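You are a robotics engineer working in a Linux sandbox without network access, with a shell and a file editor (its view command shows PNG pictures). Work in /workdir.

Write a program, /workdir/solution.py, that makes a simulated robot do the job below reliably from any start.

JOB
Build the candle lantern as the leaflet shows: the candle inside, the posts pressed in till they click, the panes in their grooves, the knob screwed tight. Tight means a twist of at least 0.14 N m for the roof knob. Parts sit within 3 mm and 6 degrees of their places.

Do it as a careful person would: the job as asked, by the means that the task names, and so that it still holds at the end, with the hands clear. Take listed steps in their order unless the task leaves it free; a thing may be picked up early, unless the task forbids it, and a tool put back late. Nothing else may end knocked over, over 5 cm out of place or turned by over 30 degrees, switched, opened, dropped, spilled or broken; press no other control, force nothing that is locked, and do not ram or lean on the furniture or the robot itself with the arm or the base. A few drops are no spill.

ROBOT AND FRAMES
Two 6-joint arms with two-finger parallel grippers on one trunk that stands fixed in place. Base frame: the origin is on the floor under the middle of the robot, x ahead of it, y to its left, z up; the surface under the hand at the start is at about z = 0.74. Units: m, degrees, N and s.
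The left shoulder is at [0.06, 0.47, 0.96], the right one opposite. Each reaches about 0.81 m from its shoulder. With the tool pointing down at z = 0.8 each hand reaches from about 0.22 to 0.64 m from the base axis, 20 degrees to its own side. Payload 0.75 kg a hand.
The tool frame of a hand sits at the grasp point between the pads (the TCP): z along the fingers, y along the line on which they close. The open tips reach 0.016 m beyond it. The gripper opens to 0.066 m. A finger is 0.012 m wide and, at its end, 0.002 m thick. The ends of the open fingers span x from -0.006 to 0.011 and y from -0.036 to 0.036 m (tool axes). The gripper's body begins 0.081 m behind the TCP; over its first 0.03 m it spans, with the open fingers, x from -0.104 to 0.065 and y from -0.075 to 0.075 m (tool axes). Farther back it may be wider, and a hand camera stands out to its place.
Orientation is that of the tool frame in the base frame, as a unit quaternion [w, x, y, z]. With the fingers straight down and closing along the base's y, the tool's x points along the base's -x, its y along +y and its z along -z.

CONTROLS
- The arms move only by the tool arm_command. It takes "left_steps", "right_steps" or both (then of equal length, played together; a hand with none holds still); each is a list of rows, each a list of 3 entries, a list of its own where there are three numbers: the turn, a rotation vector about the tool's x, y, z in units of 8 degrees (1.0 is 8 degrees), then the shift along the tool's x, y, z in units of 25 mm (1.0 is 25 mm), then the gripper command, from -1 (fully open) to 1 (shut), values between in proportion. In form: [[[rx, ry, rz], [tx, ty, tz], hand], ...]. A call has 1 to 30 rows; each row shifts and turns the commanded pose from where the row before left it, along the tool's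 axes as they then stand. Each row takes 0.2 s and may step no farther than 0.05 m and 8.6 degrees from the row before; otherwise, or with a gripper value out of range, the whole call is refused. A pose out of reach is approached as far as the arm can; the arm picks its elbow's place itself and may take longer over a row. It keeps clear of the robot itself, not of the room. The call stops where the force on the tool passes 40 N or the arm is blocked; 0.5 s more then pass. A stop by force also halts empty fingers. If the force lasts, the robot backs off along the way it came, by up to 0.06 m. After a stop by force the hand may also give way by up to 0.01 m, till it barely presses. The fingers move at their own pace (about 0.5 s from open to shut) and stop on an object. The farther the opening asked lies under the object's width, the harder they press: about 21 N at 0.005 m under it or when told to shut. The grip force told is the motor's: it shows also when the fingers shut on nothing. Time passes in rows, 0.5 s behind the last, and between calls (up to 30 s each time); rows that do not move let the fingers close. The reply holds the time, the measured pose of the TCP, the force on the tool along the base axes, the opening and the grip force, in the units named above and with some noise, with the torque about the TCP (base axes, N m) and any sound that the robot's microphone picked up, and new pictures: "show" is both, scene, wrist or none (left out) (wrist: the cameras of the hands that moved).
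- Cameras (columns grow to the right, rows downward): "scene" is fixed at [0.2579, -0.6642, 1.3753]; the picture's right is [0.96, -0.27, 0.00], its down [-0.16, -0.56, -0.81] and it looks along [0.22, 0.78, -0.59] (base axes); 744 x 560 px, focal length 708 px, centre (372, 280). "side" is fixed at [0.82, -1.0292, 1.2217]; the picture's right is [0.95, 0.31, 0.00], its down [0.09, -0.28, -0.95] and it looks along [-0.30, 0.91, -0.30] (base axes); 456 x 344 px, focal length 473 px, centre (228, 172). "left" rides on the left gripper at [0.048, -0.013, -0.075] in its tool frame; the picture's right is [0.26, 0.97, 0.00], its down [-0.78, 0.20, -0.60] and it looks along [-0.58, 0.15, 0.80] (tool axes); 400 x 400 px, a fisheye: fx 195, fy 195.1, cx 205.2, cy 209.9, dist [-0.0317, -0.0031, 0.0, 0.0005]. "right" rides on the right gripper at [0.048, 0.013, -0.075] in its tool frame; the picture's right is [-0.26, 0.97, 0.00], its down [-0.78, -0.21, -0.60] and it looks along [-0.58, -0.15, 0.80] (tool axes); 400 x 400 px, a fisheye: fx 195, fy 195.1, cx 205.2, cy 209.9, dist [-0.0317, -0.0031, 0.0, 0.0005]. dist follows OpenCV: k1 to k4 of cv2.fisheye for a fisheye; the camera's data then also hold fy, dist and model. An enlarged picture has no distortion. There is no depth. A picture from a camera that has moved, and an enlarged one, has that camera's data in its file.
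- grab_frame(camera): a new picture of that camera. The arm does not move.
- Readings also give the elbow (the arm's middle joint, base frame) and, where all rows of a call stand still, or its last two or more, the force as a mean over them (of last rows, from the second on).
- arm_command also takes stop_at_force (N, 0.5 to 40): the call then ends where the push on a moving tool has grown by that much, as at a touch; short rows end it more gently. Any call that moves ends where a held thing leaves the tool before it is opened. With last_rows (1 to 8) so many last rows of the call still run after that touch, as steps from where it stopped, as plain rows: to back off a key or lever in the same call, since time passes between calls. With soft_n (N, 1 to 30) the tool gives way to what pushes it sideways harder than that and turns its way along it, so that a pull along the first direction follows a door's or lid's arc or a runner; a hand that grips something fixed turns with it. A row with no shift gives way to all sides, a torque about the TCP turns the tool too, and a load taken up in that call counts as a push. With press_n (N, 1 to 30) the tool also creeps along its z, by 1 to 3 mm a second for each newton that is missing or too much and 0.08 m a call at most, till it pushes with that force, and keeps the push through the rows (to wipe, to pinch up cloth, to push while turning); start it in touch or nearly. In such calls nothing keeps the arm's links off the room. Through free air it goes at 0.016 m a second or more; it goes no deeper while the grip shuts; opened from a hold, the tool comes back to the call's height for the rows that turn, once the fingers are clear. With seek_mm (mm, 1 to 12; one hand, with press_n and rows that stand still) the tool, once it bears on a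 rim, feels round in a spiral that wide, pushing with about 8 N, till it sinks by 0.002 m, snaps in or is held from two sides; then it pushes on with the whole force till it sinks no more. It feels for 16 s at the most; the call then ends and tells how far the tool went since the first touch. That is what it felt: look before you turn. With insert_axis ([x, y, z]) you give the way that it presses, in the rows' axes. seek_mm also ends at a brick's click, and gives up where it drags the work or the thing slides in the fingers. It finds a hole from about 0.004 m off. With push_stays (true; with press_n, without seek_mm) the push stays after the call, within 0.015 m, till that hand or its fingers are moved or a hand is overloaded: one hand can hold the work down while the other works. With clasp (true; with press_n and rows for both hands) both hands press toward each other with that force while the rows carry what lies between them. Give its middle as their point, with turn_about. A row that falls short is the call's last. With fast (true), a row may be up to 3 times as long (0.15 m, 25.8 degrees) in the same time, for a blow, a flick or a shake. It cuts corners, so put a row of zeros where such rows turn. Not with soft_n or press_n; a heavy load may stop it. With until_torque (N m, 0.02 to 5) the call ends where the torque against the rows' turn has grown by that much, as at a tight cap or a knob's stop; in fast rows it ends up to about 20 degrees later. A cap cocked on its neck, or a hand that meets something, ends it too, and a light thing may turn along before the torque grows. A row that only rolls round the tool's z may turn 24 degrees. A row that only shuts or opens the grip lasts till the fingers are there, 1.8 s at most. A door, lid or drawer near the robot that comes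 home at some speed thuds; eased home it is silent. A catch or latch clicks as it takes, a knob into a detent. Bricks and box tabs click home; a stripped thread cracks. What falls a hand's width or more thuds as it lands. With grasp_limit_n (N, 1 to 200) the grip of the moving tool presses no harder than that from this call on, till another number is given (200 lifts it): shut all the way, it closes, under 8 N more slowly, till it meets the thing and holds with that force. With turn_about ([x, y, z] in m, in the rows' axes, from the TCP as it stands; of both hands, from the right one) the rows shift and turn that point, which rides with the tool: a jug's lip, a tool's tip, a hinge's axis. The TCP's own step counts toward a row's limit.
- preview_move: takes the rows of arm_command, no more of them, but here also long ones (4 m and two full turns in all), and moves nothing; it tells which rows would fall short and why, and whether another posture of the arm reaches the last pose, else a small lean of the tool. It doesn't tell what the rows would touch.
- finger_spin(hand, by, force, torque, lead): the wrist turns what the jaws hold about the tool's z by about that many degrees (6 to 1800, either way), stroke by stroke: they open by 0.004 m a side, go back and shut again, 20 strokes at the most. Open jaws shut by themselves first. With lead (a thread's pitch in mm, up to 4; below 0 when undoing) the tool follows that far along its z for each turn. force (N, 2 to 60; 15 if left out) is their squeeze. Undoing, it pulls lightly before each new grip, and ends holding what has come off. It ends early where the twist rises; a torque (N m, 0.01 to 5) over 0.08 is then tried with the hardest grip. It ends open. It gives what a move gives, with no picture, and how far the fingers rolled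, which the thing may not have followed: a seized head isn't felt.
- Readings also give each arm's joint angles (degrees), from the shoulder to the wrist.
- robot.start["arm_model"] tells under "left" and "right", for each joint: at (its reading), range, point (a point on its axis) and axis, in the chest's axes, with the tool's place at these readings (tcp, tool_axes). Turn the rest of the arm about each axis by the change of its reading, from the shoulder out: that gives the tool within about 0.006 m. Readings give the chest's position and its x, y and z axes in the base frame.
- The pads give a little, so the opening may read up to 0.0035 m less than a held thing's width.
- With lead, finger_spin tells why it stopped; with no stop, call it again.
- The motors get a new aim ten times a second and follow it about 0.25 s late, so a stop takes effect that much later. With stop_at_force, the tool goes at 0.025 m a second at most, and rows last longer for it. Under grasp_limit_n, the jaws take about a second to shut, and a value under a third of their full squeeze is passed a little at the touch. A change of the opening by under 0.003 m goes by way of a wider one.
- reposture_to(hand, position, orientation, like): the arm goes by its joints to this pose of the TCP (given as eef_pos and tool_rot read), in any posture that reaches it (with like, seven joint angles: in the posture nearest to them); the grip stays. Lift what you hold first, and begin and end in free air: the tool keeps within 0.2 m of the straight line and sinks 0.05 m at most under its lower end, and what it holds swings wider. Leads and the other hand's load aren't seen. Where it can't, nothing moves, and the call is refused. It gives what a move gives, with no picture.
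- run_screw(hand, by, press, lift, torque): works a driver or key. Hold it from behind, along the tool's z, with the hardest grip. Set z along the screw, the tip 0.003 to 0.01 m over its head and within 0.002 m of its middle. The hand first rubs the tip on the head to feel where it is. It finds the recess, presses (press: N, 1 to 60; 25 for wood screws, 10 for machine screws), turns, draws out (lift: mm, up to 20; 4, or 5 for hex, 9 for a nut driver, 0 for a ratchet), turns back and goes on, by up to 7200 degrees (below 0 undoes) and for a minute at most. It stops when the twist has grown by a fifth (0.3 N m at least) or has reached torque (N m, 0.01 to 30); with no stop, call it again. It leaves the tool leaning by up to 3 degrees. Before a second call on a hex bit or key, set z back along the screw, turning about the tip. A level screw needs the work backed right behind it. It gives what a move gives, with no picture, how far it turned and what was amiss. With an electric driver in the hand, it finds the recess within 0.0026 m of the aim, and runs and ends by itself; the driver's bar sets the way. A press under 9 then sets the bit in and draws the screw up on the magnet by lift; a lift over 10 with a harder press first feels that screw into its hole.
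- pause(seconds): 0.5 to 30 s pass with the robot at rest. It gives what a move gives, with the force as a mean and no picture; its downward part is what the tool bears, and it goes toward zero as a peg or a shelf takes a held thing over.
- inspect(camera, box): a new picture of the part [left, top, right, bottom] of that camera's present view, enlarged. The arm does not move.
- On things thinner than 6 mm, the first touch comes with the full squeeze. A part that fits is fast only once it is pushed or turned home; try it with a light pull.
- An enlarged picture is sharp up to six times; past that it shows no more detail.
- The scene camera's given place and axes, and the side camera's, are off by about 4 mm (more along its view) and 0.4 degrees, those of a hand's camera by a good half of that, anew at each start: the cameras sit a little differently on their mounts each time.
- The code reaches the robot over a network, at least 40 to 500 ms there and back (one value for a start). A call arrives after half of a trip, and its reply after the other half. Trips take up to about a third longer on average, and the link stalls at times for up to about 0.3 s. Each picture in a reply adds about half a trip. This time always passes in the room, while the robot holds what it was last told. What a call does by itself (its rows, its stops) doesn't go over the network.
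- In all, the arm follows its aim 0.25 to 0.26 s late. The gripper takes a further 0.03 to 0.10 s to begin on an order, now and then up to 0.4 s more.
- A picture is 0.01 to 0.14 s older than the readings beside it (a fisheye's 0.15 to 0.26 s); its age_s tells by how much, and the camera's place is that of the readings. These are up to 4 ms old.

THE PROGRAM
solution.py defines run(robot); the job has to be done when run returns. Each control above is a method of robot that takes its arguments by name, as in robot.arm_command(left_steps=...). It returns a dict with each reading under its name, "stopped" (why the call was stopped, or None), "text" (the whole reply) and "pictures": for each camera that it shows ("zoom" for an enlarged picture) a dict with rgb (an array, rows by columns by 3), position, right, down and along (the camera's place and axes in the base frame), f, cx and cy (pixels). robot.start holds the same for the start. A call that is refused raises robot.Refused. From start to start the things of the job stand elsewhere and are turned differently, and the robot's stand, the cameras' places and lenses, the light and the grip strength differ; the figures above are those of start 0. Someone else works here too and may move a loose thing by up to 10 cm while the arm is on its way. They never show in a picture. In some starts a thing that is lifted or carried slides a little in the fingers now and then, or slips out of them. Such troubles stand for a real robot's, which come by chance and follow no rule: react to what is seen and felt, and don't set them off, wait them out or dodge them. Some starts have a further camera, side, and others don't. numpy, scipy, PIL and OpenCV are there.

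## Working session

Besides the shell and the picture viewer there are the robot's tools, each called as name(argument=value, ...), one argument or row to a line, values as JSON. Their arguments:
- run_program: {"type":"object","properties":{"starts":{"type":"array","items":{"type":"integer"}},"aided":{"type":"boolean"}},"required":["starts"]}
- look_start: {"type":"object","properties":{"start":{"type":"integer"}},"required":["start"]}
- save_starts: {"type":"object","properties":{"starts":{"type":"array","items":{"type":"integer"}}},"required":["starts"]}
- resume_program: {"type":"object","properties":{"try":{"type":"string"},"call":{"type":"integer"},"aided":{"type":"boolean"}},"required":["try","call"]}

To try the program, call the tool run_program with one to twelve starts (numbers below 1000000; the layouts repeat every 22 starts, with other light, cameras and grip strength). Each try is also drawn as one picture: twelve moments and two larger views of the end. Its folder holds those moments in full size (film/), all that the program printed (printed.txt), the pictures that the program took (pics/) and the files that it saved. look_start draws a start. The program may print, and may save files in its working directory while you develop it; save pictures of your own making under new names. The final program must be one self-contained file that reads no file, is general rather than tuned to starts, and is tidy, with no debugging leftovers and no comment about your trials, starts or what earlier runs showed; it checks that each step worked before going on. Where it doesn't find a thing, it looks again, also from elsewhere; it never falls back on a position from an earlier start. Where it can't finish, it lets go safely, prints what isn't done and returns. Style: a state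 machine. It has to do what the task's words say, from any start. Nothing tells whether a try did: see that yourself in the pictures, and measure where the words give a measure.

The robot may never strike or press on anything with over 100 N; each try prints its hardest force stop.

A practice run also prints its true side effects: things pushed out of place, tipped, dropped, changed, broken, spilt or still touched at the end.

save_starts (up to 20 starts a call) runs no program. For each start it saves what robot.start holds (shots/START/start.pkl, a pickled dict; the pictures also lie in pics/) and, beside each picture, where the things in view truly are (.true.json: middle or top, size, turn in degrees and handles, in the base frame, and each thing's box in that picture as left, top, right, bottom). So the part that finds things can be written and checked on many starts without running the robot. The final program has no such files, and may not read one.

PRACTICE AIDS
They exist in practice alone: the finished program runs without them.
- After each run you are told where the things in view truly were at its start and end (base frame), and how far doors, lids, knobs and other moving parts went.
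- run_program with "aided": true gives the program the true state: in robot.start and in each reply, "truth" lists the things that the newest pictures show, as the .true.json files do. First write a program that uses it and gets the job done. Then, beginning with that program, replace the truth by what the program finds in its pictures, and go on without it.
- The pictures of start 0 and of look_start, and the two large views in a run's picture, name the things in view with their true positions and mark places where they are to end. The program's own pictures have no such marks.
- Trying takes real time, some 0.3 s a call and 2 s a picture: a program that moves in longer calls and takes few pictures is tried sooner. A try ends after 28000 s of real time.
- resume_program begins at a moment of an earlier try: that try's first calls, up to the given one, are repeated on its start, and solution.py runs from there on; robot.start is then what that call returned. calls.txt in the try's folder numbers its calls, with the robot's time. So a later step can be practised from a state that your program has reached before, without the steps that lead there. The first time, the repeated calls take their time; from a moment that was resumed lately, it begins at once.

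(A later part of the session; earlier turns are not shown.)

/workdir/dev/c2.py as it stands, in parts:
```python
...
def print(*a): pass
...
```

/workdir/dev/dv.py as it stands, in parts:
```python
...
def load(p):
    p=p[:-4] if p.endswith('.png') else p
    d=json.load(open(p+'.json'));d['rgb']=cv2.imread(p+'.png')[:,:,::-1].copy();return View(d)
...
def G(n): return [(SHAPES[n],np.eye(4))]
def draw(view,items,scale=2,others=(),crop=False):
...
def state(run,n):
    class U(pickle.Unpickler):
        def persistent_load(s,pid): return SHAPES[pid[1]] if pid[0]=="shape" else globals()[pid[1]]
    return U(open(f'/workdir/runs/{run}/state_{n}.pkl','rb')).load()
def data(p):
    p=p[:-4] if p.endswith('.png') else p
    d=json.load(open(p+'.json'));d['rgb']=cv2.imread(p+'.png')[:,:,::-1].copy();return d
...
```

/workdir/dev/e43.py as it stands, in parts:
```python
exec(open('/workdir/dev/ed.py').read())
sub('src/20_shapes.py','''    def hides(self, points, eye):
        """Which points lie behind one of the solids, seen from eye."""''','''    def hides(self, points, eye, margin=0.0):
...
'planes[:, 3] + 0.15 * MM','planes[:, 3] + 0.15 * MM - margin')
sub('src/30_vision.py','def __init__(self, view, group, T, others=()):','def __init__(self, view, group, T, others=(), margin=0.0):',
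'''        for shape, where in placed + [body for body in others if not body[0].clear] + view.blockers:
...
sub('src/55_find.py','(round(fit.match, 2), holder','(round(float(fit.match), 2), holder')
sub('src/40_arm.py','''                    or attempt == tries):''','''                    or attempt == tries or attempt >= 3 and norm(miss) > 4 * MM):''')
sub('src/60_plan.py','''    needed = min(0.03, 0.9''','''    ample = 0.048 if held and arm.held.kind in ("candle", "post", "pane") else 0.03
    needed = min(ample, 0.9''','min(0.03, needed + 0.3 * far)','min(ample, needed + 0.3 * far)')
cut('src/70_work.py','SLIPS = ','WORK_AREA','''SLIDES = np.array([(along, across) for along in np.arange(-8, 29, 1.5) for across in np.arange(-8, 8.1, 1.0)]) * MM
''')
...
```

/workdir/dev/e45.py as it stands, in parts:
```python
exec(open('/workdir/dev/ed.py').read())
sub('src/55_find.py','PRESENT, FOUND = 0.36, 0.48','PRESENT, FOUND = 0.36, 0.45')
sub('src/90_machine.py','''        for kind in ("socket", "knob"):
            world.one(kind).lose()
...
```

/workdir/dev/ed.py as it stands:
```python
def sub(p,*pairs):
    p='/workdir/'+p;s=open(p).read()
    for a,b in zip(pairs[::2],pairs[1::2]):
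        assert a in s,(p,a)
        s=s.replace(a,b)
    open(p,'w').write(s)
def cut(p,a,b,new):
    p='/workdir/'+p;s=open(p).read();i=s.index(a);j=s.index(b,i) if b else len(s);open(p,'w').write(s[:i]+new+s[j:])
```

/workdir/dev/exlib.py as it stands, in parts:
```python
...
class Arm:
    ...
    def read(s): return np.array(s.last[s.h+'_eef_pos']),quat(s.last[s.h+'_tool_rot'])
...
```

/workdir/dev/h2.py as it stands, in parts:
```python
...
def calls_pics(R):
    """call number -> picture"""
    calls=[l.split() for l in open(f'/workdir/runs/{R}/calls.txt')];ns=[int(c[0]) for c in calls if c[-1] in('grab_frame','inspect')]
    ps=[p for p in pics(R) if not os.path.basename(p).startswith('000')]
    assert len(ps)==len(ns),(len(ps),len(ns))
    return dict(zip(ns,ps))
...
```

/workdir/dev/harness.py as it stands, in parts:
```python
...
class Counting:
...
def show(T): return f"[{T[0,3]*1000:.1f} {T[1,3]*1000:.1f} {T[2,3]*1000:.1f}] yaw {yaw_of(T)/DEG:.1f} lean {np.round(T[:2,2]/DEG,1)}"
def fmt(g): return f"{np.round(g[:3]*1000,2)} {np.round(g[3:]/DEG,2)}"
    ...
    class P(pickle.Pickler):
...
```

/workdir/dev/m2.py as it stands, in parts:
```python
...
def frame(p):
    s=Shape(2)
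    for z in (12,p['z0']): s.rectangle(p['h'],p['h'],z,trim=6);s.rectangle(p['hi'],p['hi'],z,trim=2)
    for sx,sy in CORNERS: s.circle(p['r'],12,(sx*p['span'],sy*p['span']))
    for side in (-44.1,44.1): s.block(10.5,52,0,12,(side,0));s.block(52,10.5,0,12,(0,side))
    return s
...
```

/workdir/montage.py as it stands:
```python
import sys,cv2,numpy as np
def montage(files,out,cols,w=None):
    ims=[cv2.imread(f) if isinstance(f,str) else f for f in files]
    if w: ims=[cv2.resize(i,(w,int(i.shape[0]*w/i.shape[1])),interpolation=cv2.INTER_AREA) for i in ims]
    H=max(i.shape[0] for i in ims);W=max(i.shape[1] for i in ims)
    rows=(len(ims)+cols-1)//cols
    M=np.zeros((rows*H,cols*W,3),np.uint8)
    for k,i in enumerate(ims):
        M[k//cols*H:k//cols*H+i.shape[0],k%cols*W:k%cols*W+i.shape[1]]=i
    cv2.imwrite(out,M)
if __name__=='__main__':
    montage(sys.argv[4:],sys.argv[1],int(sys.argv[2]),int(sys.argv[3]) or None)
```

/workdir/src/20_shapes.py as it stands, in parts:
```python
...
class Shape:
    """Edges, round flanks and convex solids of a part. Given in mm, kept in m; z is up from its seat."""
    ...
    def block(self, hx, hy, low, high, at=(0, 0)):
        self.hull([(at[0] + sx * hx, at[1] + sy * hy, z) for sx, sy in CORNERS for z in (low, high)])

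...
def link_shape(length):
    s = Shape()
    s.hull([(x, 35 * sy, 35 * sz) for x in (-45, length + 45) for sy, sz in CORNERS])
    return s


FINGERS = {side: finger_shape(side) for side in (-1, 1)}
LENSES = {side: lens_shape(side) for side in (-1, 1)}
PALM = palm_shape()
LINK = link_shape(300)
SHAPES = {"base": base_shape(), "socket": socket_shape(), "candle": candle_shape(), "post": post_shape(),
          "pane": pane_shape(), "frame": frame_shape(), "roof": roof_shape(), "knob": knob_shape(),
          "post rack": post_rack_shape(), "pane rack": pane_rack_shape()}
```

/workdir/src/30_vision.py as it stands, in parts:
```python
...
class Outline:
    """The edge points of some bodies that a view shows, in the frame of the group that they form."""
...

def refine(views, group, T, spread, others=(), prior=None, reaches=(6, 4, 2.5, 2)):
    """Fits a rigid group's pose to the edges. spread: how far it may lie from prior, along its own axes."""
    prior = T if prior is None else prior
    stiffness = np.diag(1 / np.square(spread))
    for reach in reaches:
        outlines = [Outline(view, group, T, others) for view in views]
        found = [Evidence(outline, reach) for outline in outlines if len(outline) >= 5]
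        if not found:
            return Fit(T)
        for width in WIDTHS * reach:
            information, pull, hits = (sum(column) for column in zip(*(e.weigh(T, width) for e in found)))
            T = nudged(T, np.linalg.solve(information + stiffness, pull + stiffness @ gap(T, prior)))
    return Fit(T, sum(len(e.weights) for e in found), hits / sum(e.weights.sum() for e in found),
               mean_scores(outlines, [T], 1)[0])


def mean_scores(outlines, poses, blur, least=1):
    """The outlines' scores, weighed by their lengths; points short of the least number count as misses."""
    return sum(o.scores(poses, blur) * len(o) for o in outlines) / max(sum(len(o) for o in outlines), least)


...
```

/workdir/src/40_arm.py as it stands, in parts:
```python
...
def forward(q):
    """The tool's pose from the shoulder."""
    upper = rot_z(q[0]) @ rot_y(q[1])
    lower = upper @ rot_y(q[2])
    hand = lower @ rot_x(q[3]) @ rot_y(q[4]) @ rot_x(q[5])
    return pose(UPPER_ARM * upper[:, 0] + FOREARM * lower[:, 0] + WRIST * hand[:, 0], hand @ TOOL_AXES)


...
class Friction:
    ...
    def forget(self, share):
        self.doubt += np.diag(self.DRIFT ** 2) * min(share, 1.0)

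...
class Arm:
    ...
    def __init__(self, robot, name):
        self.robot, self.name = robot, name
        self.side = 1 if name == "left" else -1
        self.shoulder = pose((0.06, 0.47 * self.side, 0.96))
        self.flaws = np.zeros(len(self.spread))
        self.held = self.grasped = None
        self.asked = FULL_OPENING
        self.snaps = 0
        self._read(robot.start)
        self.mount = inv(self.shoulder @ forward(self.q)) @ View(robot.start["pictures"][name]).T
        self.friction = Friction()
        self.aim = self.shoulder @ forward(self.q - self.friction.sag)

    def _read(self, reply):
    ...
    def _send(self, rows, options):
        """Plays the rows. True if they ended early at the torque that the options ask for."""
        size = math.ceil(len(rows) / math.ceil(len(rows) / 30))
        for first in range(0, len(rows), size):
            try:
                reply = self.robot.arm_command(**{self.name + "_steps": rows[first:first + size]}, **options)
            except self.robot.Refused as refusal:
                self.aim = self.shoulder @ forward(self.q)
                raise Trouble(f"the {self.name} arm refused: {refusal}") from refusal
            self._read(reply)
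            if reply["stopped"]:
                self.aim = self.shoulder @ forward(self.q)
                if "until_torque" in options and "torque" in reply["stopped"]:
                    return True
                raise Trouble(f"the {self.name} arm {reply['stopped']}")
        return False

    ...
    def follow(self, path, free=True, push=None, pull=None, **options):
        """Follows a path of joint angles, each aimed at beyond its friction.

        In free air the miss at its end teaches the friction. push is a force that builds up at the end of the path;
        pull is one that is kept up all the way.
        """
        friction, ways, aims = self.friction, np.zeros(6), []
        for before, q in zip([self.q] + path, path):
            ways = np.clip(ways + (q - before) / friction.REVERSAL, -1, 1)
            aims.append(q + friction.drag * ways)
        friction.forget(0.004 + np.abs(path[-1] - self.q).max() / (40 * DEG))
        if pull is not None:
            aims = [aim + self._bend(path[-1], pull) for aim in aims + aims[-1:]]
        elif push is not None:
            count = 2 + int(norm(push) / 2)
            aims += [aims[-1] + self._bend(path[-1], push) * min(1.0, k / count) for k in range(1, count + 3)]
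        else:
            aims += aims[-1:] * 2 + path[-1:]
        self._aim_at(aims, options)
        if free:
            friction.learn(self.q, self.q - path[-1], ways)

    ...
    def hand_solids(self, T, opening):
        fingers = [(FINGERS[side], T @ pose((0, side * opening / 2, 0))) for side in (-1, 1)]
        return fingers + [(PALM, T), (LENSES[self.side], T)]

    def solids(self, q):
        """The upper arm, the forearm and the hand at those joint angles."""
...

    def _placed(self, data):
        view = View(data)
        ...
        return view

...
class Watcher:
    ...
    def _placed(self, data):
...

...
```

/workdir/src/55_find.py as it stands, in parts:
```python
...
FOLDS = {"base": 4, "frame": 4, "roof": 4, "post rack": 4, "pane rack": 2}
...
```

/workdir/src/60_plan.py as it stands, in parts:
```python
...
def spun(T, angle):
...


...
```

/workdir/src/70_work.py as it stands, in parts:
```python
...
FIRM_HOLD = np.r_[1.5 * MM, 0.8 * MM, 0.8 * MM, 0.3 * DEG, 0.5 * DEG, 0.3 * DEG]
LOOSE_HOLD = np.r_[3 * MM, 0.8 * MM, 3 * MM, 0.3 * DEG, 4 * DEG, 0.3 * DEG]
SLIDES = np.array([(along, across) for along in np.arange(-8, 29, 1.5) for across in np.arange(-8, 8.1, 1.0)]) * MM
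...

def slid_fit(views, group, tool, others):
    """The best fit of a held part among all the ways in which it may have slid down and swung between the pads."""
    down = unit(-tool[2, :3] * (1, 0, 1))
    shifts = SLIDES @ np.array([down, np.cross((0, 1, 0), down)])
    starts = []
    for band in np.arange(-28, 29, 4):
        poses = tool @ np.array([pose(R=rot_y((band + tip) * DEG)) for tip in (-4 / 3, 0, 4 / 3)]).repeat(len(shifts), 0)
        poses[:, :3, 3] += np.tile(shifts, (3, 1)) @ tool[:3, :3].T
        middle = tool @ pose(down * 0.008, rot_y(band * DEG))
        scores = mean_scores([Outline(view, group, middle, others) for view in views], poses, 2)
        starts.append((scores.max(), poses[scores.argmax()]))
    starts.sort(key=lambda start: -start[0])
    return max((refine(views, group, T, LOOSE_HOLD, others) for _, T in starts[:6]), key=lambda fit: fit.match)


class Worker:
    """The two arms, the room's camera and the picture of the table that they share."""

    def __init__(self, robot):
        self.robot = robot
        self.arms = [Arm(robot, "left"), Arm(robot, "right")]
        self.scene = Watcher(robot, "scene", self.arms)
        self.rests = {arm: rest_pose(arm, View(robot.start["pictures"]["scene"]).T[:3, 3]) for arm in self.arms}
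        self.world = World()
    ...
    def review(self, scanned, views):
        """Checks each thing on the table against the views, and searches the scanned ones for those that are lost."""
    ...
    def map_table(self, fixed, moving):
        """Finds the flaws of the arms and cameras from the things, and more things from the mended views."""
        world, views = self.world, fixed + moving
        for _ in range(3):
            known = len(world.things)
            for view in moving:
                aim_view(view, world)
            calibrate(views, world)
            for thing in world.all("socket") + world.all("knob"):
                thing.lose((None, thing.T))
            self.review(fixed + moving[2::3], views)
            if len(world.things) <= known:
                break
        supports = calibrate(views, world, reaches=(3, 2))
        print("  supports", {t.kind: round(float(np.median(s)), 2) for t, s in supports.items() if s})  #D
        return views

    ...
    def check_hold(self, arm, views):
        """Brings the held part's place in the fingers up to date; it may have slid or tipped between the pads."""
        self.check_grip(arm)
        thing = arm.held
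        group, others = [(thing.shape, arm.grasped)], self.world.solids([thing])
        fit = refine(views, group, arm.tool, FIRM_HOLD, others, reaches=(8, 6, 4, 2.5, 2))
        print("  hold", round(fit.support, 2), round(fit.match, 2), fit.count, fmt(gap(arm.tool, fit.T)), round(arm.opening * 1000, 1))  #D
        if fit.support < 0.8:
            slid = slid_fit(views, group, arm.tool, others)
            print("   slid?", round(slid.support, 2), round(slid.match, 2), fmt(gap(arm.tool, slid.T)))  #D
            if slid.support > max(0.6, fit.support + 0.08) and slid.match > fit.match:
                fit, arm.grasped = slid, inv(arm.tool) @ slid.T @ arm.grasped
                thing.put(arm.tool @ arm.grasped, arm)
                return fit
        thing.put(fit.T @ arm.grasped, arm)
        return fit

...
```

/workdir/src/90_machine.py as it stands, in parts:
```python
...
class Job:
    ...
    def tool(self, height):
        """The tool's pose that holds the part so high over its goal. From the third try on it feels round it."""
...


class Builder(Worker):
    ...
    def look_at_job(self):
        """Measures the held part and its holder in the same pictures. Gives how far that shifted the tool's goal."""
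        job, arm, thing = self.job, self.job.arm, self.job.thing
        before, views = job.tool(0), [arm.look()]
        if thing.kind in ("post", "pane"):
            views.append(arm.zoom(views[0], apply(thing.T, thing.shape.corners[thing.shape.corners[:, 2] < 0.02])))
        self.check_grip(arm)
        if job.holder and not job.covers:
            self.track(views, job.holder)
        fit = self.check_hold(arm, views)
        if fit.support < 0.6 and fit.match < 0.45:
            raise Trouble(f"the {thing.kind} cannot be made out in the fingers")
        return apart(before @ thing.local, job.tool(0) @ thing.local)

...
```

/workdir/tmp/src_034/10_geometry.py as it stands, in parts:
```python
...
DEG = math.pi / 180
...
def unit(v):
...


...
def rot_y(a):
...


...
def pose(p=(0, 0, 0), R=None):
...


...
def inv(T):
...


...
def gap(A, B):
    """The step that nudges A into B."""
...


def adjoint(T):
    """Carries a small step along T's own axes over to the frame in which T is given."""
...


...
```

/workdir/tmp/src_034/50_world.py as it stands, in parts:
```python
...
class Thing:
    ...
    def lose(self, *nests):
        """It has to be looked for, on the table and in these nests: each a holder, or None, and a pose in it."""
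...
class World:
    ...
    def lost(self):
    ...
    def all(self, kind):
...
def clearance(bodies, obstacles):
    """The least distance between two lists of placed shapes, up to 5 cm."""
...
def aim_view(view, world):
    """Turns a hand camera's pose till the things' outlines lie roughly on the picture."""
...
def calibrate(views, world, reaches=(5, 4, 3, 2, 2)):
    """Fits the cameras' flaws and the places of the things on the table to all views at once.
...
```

View /workdir/tmp/a.png

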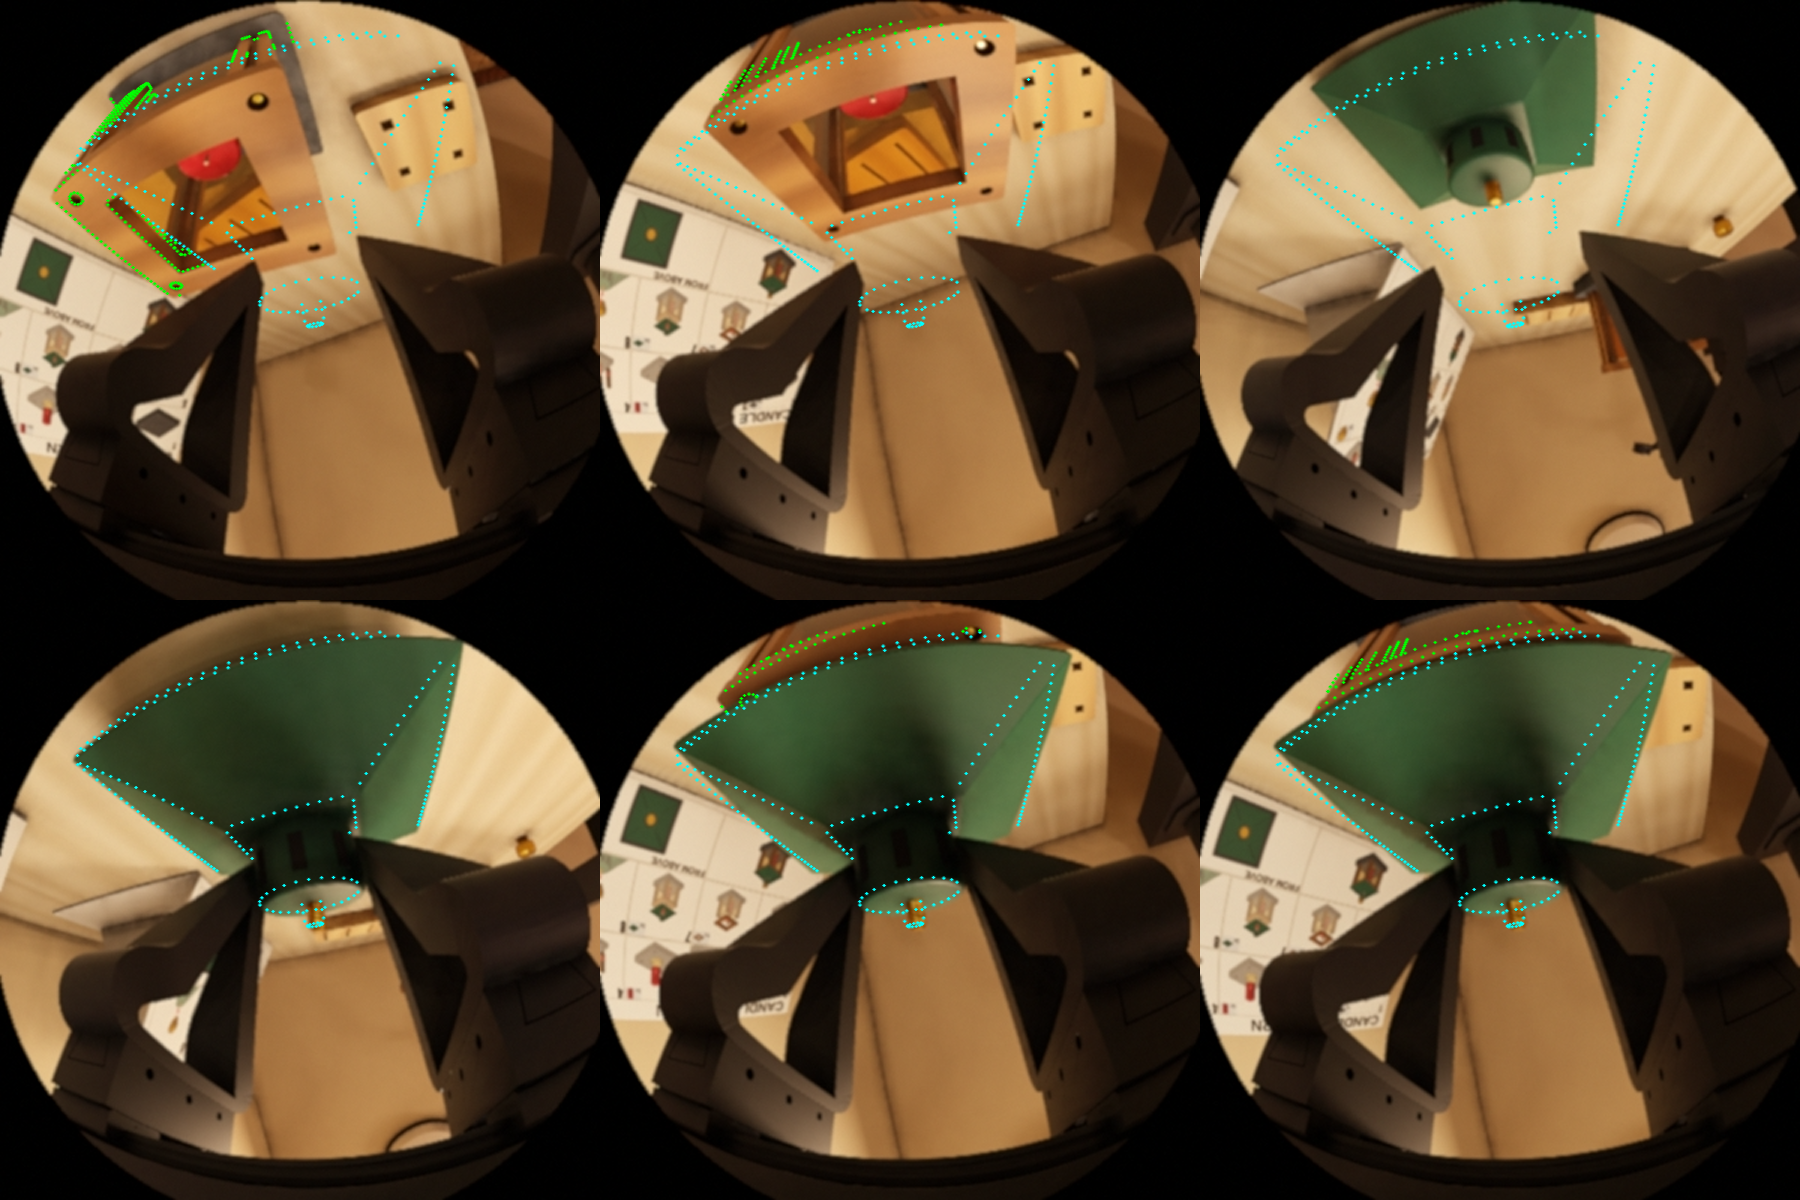

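```bash
cd /workdir && cat > tmp/e.py <<'E'
exec(open('/workdir/dev/ed.py').read())
sub('src/30_vision.py','''def refine(views, group, T, spread, others=(), prior=None, reaches=(6, 4, 2.5, 2)):
    """Fits a rigid group's pose to the edges. spread: how far it may lie from prior, along its own axes."""
    prior = T if prior is None else prior
    stiffness = np.diag(1 / np.square(spread))
''','''def refine(views, group, T, spread, others=(), reaches=(6, 4, 2.5, 2), play=(0,) * 6):
    """Fits a rigid group's pose to the edges.

    spread: how far it may lie from T along each of its own axes; play: a step that it may take besides.
    """
    prior, stiffness = T, np.linalg.inv(np.diag(np.square(spread)) + np.outer(play, play))
''')
cut('src/70_work.py','def slid_fit(','class Worker','''def slid_fit(views, shape, grasped, tool, others):
    """The best fit of a held part among all the ways in which it may have slid down and swung between the pads.

    The roof is held by its round chimney, so it may also have spun.
    """
    group, spins = [(shape, grasped)], np.arange(-12, 13, 4) * DEG if shape is SHAPES["roof"] else np.zeros(1)
    down = unit(-tool[2, :3] * (1, 0, 1))
    shifts = SLIDES @ np.array([down, np.cross((0, 1, 0), down)])
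    starts = []
    for band in np.arange(-28, 29, 4):
        poses = tool @ np.array([pose(R=rot_y((band + tip) * DEG)) for tip in (-4 / 3, 0, 4 / 3)]).repeat(len(shifts), 0)
        poses[:, :3, 3] += np.tile(shifts, (3, 1)) @ tool[:3, :3].T
        outlines = [Outline(view, group, tool @ pose(down * 0.008, rot_y(band * DEG)), others) for view in views]
        for spin in (spun(grasped, angle) @ inv(grasped) for angle in spins):
            scores = mean_scores(outlines, poses @ spin, 2)
            starts.append((scores.max(), poses[scores.argmax()] @ spin))
    starts.sort(key=lambda start: -start[0])
    return max((refine(views, group, T, LOOSE_HOLD, others, play=adjoint(grasped)[:, 5] * spins.max() / 4)
                for _, T in starts[:6]), key=lambda fit: fit.match)


''')
sub('src/70_work.py','''        group, others = [(thing.shape, arm.grasped)], self.world.solids([thing])
        fit = refine(views, group, arm.tool, FIRM_HOLD, others, reaches=(8, 6, 4, 2.5, 2))
''','''        others, spin = self.world.solids([thing]), adjoint(arm.grasped)[:, 5] * 2 * DEG * (thing.kind == "roof")
        fit = refine(views, [(thing.shape, arm.grasped)], arm.tool, FIRM_HOLD, others, (8, 6, 4, 2.5, 2), spin)
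''','slid_fit(views, group, arm.tool, others)','slid_fit(views, thing.shape, arm.grasped, arm.tool, others)')
sub('src/90_machine.py','if fit.support < 0.6 and fit.match < 0.45:','if job.seat and fit.support < 0.6 and fit.match < 0.45:')
E
python3 tmp/e.py; grep -n "prior=" src/*.py dev/h3.py; cat > tmp/q.py <<'E'
__name__='x';exec(open('/workdir/dev/h2.py').read())
import time
R='036_start71';P=calls_pics(R)
w=state(R,519);arm=w.job.arm;g0=arm.grasped.copy()
ims=[]
for n in (459,461,464,474,478):
    v=arm._placed(data(P[n]));arm.q=v.q;t=time.time();f=w.check_hold(arm,[v]);print(n,fmt(gap(g0,w.job.thing.local)),'%.1fs'%(time.time()-t))
    ims.append(draw(v,[(G('roof'),w.job.thing.T)],1.5))
montage(ims[:3],'tmp/a.png',3)
E
python3 tmp/q.py; grep -n -B12 -A22 "missed the knob" runs/036_start63/log.txt | grep -v review | cut -c1-200; head -45 runs/036_start24/log.txt | grep "post rack" | cut -c1-150;  head -50 runs/036_start67/log.txt | grep "socket" | cut -c1-150
```

```text
  hold 0.78 0.67 215 [-0.47  0.91 -1.33] [0.37 0.52 0.35] 32.6
   slid? 0.79 0.67 [-0.44  0.93 -1.4 ] [0.4  0.73 0.35]
459 [-0.82 -1.01  1.28] [-0.52 -0.06 -0.5 ] 1.9s
  hold 0.88 0.64 221 [-0.7   0.98 -0.37] [2.85 0.13 3.2 ] 32.6
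461 [-0.6   0.17  0.72] [-0.11 -0.11 -4.29] 0.0s
  hold 0.76 0.68 223 [-0.26  0.98 -0.8 ] [2.88 0.25 3.29] 32.6
   slid? 0.76 0.68 [-0.2   1.07 -0.9 ] [2.98 0.32 3.28]
464 [-0.62 -0.55  0.76] [-0.23 -0.07 -4.37] 1.8s
  hold 0.53 0.57 219 [ 0.13  0.85 -1.57] [ 2.64 -1.53  2.75] 32.6
   slid? 0.78 0.69 [ 0.95  1.09 -1.39] [ 3.17 -4.75  3.83]
474 [-0.63  2.89  0.96] [ 4.77  0.08 -4.95] 1.7s
  hold 0.82 0.68 220 [-0.12 -0.01  0.14] [-0.    0.11  0.08] 32.6
478 [-0.66  2.96  0.91] [ 4.66  0.13 -5.01] 0.0s
399--- fetch #462 t=827.7
400-  plan knob table 0.65 right [264.3 -105.3 761.4] yaw -0.1 lean [28.6 -0. ] -> [310.5 -150.0 761.4] yaw 119.9 lean [-14.3  24.8]
401-  track knob 0.83 0.61 112 [ 0.69 -0.35 -0.02] [0. 0. 0.]
402-  other base 0.49 169
403-  other post rack 0.41 15
404-  other pane rack 0.69 8
405-   #465 arm_command: right hand out of reach, approached as far as the arm can: row 2 (row 2: the arm would meet the robot's body; short by 0.007 m and 0.0 degrees)
406-   #466 arm_command: right hand out of reach, approached as far as the arm can: row 1 (row 1: the arm would meet the robot's body; short by 0.009 m and 1.0 degrees)
407-   #467 arm_command: right hand out of reach, approached as far as the arm can: row 1 (row 1: the arm would meet the robot's body; short by 0.011 m and 1.0 degrees)
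408-   #468 arm_command: right hand out of reach, approached as far as the arm can: row 1 (row 1: the arm would meet the robot's body; short by 0.008 m and 2.0 degrees)
409-   #469 arm_command: right hand out of reach, approached as far as the arm can: row 1 (row 1: the arm would meet the robot's body; short by 0.01 m and 2.0 degrees)
410-  pinch knob miss [  0.9  -0.5 -38. ] opening 0.0
411:fetch: the fingers missed the knob
412-== state 470 recover t=839.8 cpu=93
416-  search knob 0.32/0.30 [688.1 138.1 739.9] yaw -0.0 lean [ 0. -0.]
417-  seek knob 0.0 0 [0. 0. 0.] [0. 0. 0.]
418-  seek knob 0.12 57 [ 7.48  3.2  -3.22] [-0.19  8.42  0.05]
419-  find knob [(0.32, None), (0.0, None), (0.34, None)]
420-  seek roof 0.67 1241 [-0.47 -0.53 -0.11] [0.03 0.09 0.09]
421-recover: not found: knob
422-== state 492 recover t=886.1 cpu=95
423-   #496 arm_command: right hand out of reach, approached as far as the arm can: row 5 (row 5: the arm is stretched; short by 0.004 m and 0.0 degrees)
424-   #497 arm_command: right hand out of reach, approached as far as the arm can: row 1 (row 1: the arm is stretched; short by 0.024 m and 1.0 degrees)
425-   #501 arm_command: right hand out of reach, approached as far as the arm can: row 14 (row 14: the arm would meet the robot's body; short by 0.023 m and 4.0 degrees)
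426-   #504 arm_command: right hand out of reach, approached as far as the arm can: row 1 (row 1: the arm would meet the robot's body; short by 0.028 m and 2.0 degrees)
427-   #512 arm_command: right hand out of reach, approached as far as the arm can: row 1 (row 1: the arm is stretched; short by 0.022 m and 3.0 degrees)
428-   #514 arm_command: right hand out of reach, approached as far as the arm can: row 8 (row 8: the arm is stretched; short by 0.009 m and 1.0 degrees)
429-   #516 arm_command: right hand out of reach, approached as far as the arm can: row 6 (row 6: the arm is stretched; short by 0.007 m and 2.0 degrees)
433-  search knob 0.70/0.41 [268.9 -106.6 740.0] yaw -0.0 lean [-0.  0.]
  search post rack 0.52/0.50 [350.4 217.5 740.0] yaw -0.5 lean [ 0. -0.]
  find post rack [(0.52, None)]
  review post rack 0.42 6151 [-0.6  -1.94  0.61] [ 0.02 -0.13  3.49]
  supports {'base': 0.97, 'frame': 0.98, 'roof': 0.89, 'post rack': 0.46, 'pane rack': 0.88, 'candle': 0.87, 'socket': 0.76, 'knob': 0.85}
  search socket 0.80/0.62 [367.1 -28.7 740.0] yaw 1.2 lean [-0.  0.]
  find socket [(0.8, None)]
  search socket 0.83/0.36 [365.7 -22.6 739.6] yaw 14.9 lean [ 0. -0.]
  seek socket 0.63 2315 [-0.43  0.24 -0.84] [0.74 1.   1.58]
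  find socket [(0.83, None), (0.63, None)]
  supports {'base': 0.98, 'frame': 0.99, 'roof': 0.91, 'post rack': 0.94, 'pane rack': 0.93, 'candle': 0.93, 'socket': 0.38, 'knob': 0.87}
  plan socket table 0.9 right [365.9 -22.7 764.5] yaw 45.0 lean [0. 0.] -> [286.3 -116.7 764.5] yaw -135.0 lean [0. 0.]
  track socket 0.84 0.68 132 [-0.78 -0.1  -0.04] [0.   0.   2.98]
  pinch socket miss [-0.5 -0.4  0.2] opening 44.4
```

View /workdir/tmp/a.png

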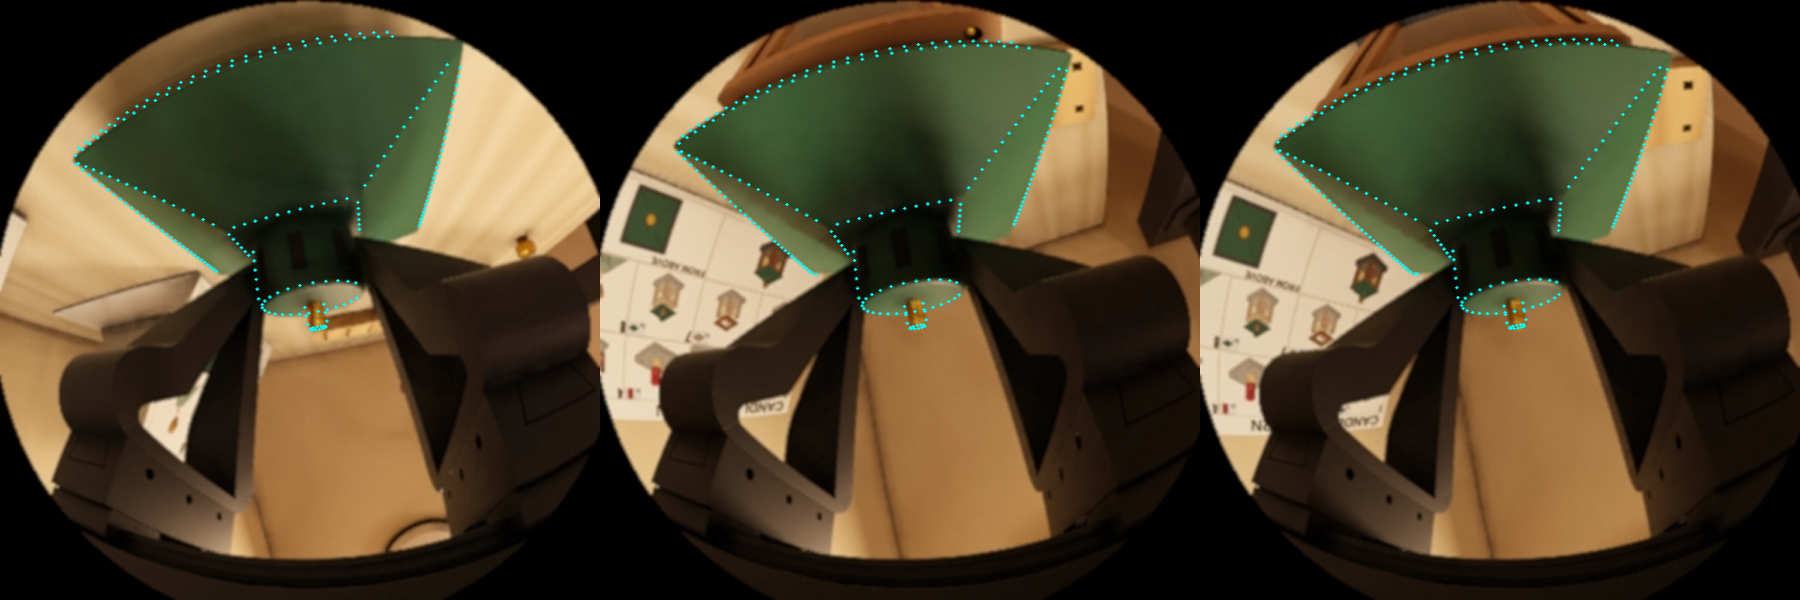

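```bash
cd /workdir && cat > tmp/q.py <<'E'
exec(open('/workdir/dev/dv.py').read())
vs=[load('runs/034_start63/pics/000_scene.png'),load('runs/034_start24/pics/388_scene.png'),load('runs/033_start10/pics/005_scene.png'),load('runs/034_start63/pics/000_side.png')]
line=Shape();line.line((0,-350,0),(0,550,0))
res=[]
for x in np.arange(.08,.26,.002):
    for z in np.arange(.74,.93,.002):
        T=pose((x,0,z));res.append((sum(Outline(v,[(line,np.eye(4))],T).scores([T],2.5)[0] for v in vs),x,z))
res.sort(reverse=True);print(np.array(res[:6]))
_,x,z=res[0]
montage([draw(v,[([(line,np.eye(4))],pose((x,0,z)))],1) for v in vs],'tmp/a.png',2,600)
E
python3 tmp/q.py; grep -c "robot's body" runs/03[3-6]*/log.txt | grep -v ":0"; grep -c "stretched" runs/03[3-6]*/log.txt | grep -v ":0"; grep -h "out of reach" runs/03[3-6]*/log.txt | sed 's/.*(row [0-9]*: //; s/; short.*//' | sort | uniq -c
```

```text
[[2.956  0.25   0.74  ]
 [2.9068 0.248  0.74  ]
 [2.8761 0.252  0.74  ]
 [2.8475 0.25   0.742 ]
 [2.8247 0.248  0.742 ]
 [2.7616 0.246  0.74  ]]
runs/033_start16/log.txt:2
runs/034_start38/log.txt:1
runs/036_start63/log.txt:7
runs/036_start63/log.txt:8
      8 the arm is stretched
     10 the arm would meet the robot's body
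```

View /workdir/tmp/a.png

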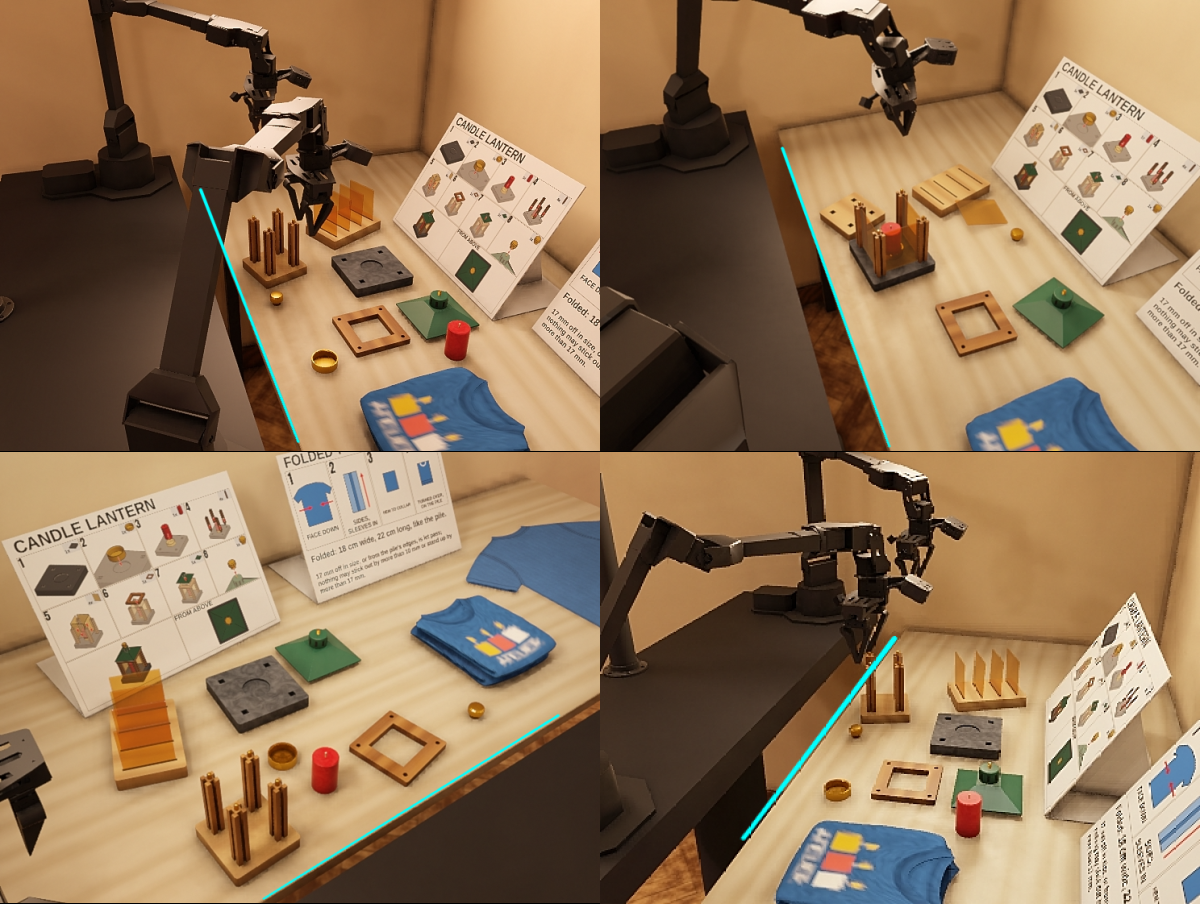

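```bash
cd /workdir && sed -i 's/np.arange(.08,.26,.002)/np.arange(.08,.21,.002)/; s/np.arange(.74,.93,.002)/np.arange(.79,.93,.002)/' tmp/q.py && python3 tmp/q.py; grep -h -B4 "robot's body" runs/033_start16/log.txt runs/034_start38/log.txt | cut -c1-200; sed -n 433,450p runs/036_start63/log.txt | cut -c1-200
```

```text
[[2.5116 0.182  0.822 ]
 [2.4962 0.18   0.826 ]
 [2.4953 0.182  0.824 ]
 [2.4838 0.18   0.824 ]
 [2.4791 0.182  0.82  ]
 [2.4698 0.18   0.828 ]]
    haul 22 [-15.8  -8.9  -0. ] dz 0.0 [-16.7 -10.9   0. ] 6.0 [12.9 -1.6  2.4] 42.4
    haul 23 [-15.6  -8.7   0. ] dz -0.0 [-16.9 -10.7   0. ] 6.0 [13.1 -0.8  5.6] 42.4
   #125 arm_command: heard: thud
    haul 24 [-15.8  -8.7   0. ] dz -0.1 [-17.  -10.5   0. ] 6.0 [13.9 -5.7 -1.9] 42.3
   #126 arm_command: left hand out of reach, approached as far as the arm can: row 2 (row 2: the arm would meet the robot's body; short by 0.004 m and 0.0 degrees)
    haul 25 [-17.  -9.   0.] dz -0.3 [-17.1 -10.3   0. ] 6.0 [11.5 -0.5  3. ] 42.3
   #127 arm_command: left hand out of reach, approached as far as the arm can: row 1 (row 1: the arm would meet the robot's body; short by 0.003 m and 0.0 degrees)
--
    haul 20 [-14.6 -10.7   0. ] dz -0.2 [-16.3 -11.6   0. ] 6.0 [14.4 -4.3  0.8] 42.0
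    haul 21 [-16.3 -11.1   0. ] dz -0.1 [-16.3 -11.6   0. ] 6.0 [12.8 -4.1 -0.6] 42.0
    haul 22 [-16.9 -11.2   0. ] dz -0.2 [-16.3 -11.6   0. ] 6.0 [12.7 -3.5 -0.4] 42.0
    haul 23 [-9.1 -8.7  0. ] dz -0.2 [-16.4 -11.4   0. ] 6.0 [11.5 -3.3  0.4] 42.0
   #149 arm_command: left hand out of reach, approached as far as the arm can: row 2 (row 2: the arm would meet the robot's body; short by 0.004 m and 1.0 degrees)
  search knob 0.70/0.41 [268.9 -106.6 740.0] yaw -0.0 lean [-0.  0.]
  seek knob 0.6 112 [ 0.63 -1.32 -0.59] [-1.52 -0.72  0.02]
  seek knob 0.04 112 [-1.42 -0.54 -0.07] [-0.82  1.45 -0.  ]
  find knob [(0.7, None), (0.6, None), (0.06, None)]
  seek roof 0.68 455 [-0.2  -0.54  0.26] [ 0.11 -0.08  0.04]
== state 517 decide t=936.5 cpu=97
-- fetch #518 t=936.5
  plan knob seat 0.27 right [268.9 -106.6 762.5] yaw 0.0 lean [0. 0.] -> [327.3 16.5 948.5] yaw -116.6 lean [0. 0.]
   #519 arm_command: right hand out of reach, approached as far as the arm can: row 4 (row 4: the arm is stretched; short by 0.017 m and 6.0 degrees)
   #520 arm_command: right hand out of reach, approached as far as the arm can: row 1 (row 1: the arm is stretched; short by 0.008 m and 3.0 degrees)
  track knob 0.0 0.0 0 [0. 0. 0.] [0. 0. 0.]
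fetch: the knob is not where it was
== state 521 recover t=941.1 cpu=97
   #523 arm_command: right hand out of reach, approached as far as the arm can: row 1 (row 1: the arm is stretched; short by 0.048 m and 7.0 degrees)
  review base 0.52 4815 [-0.1  -0.04  0.42] [ 0.14 -0.11  0.02]
  review post rack 0.67 226 [-0.05 -0.02  0.01] [ 0.    0.02 -0.11]
  review pane rack 0.65 1438 [-0.06 -0.29 -0.05] [ 0.03 -0.03 -0.13]
  search knob 0.35/0.35 [696.6 150.4 740.0] yaw 0.0 lean [-0.  0.]
```

View /workdir/tmp/a.png

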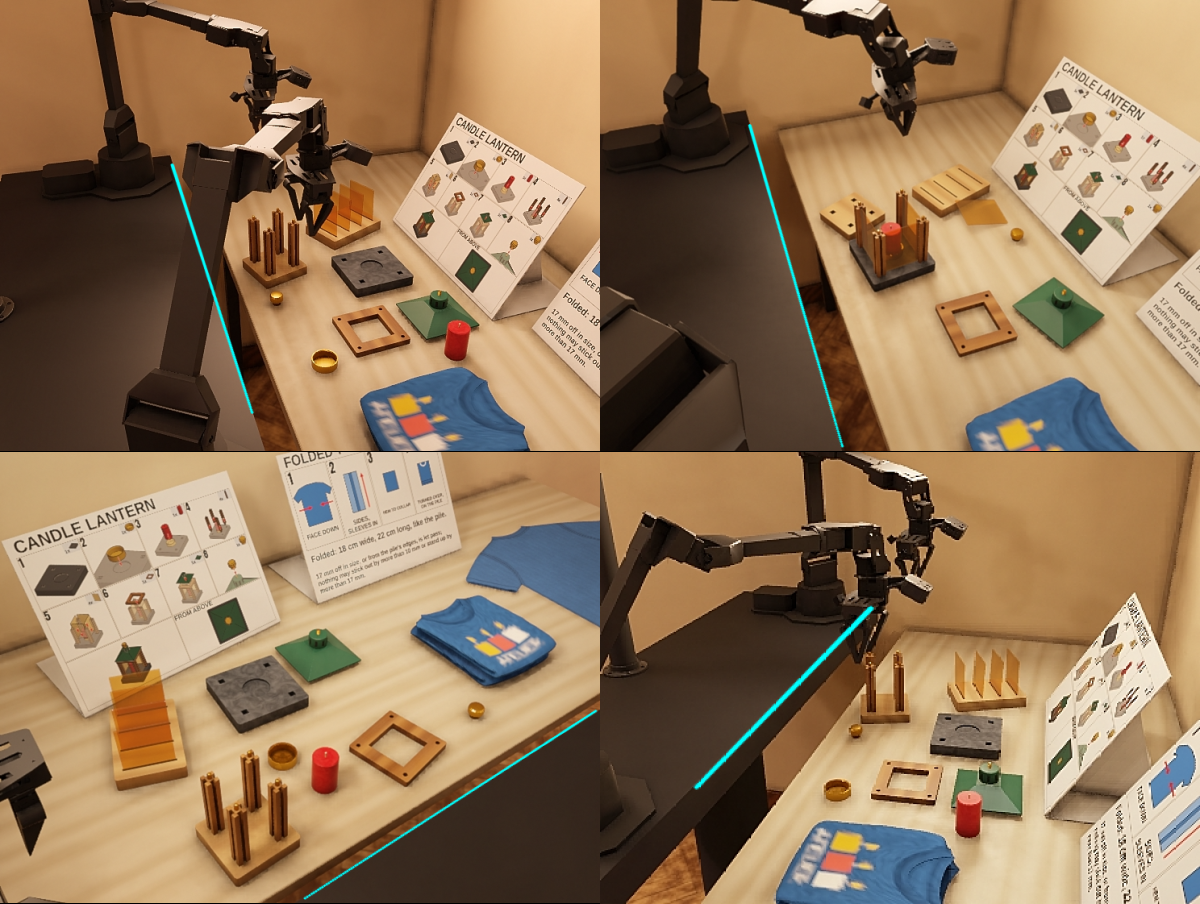

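```bash
cd /workdir && cat > tmp/e.py <<'E'
exec(open('/workdir/dev/ed.py').read())
sub('src/20_shapes.py','''FINGERS = {''','''def plate_shape():
    """The plate on which the arms stand, in the base frame."""
    s = Shape(15.0)
    s.line((181, -600, 824), (181, 600, 824))
    s.block(100, 600, 780, 824, (81, 0))
    return s


FINGERS = {''','''LINK = link_shape(300)
''','''LINK = link_shape(300)
PLATE = plate_shape()
''')
sub('src/40_arm.py','''        self.snaps = 0
''','''        self.snaps, self.adrift = 0, False
''','''            self._read(reply)
            if reply["stopped"]:
                self.aim = self.shoulder @ forward(self.q)
''','''            self._read(reply)
            self.adrift |= "out of reach" in reply["text"]
            if reply["stopped"]:
                self.aim, self.adrift = self.shoulder @ forward(self.q), False
''','''        In free air the miss at its end teaches the friction. push is a force that builds up at the end of the path;
        pull is one that is kept up all the way.
''','''        In free air the miss at its end teaches the friction, or else where the aim lies, if a row has fallen short.
        push is a force that builds up at the end of the path; pull is one that is kept up all the way.
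''','''        if free:
            friction.learn''','''        if free and self.adrift:
            self.aim, self.adrift = self.shoulder @ forward(self.q - friction.sag), False
            friction.forget(1.0)
        elif free:
            friction.learn''')
cut('src/70_work.py','''        for _ in range(3):
            known''','''        supports = calibrate(views, world, reaches''','''        for _ in range(3):
            for view in moving:
                aim_view(view, world)
            for thing, supports in calibrate(views, world).items():
                if thing.kind not in FOLDS or np.median(supports or [0]) < 0.65:
                    thing.lose((None, thing.T))
            missing = [thing for thing in world.lost() if thing.kind in FOLDS]
            self.review(fixed + moving[2::3], views)
            if all(thing.lost for thing in missing):
                break
''')
E
python3 tmp/e.py; cat > tmp/q.py <<'E'
__name__='x';exec(open('/workdir/dev/h2.py').read())
w=state('036_start63',470);a=w.arms[1];T=a.shoulder@forward(a.q);print(show(T))
for s,p in a.hand_solids(T,.04): print(round(1000*clearance([(s,p)],[(PLATE,np.eye(4))]),1),end=' ')
E
python3 tmp/q.py; grep -n "post rack" runs/036_start24/log.txt | grep -v "other\|TRUTH" | head -12 | cut -c1-160
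```

```text
[258.8 -100.2 794.8] yaw 8.9 lean [27.2  1.8]
16.8 17.7 16.5 -0.3 8:  search post rack 0.52/0.50 [350.4 217.5 740.0] yaw -0.5 lean [ 0. -0.]
9:  find post rack [(0.52, None)]
21:  review post rack 0.42 6151 [-0.6  -1.94  0.61] [ 0.02 -0.13  3.49]
30:  supports {'base': 0.97, 'frame': 0.98, 'roof': 0.89, 'post rack': 0.46, 'pane rack': 0.88, 'candle': 0.87, 'socket': 0.76, 'knob': 0.85}
106:  track post rack 0.51 0.5 720 [-10.36  -5.23  -0.07] [-0.01  0.01 12.47]
131:  track post rack 0.92 0.55 457 [ 1.19 -0.49  0.  ] [-0.01 -0.03  4.7 ]
155:  track post rack 0.87 0.59 465 [0.08 0.48 0.02] [-0.   -0.06  0.12]
179:  track post rack 0.91 0.53 271 [ 0.14  0.14 -0.06] [-0.03 -0.01 -0.42]
424:  review post rack 0.64 165 [ 0.22 -0.06 -0.03] [ 0.02 -0.01  0.15]
```

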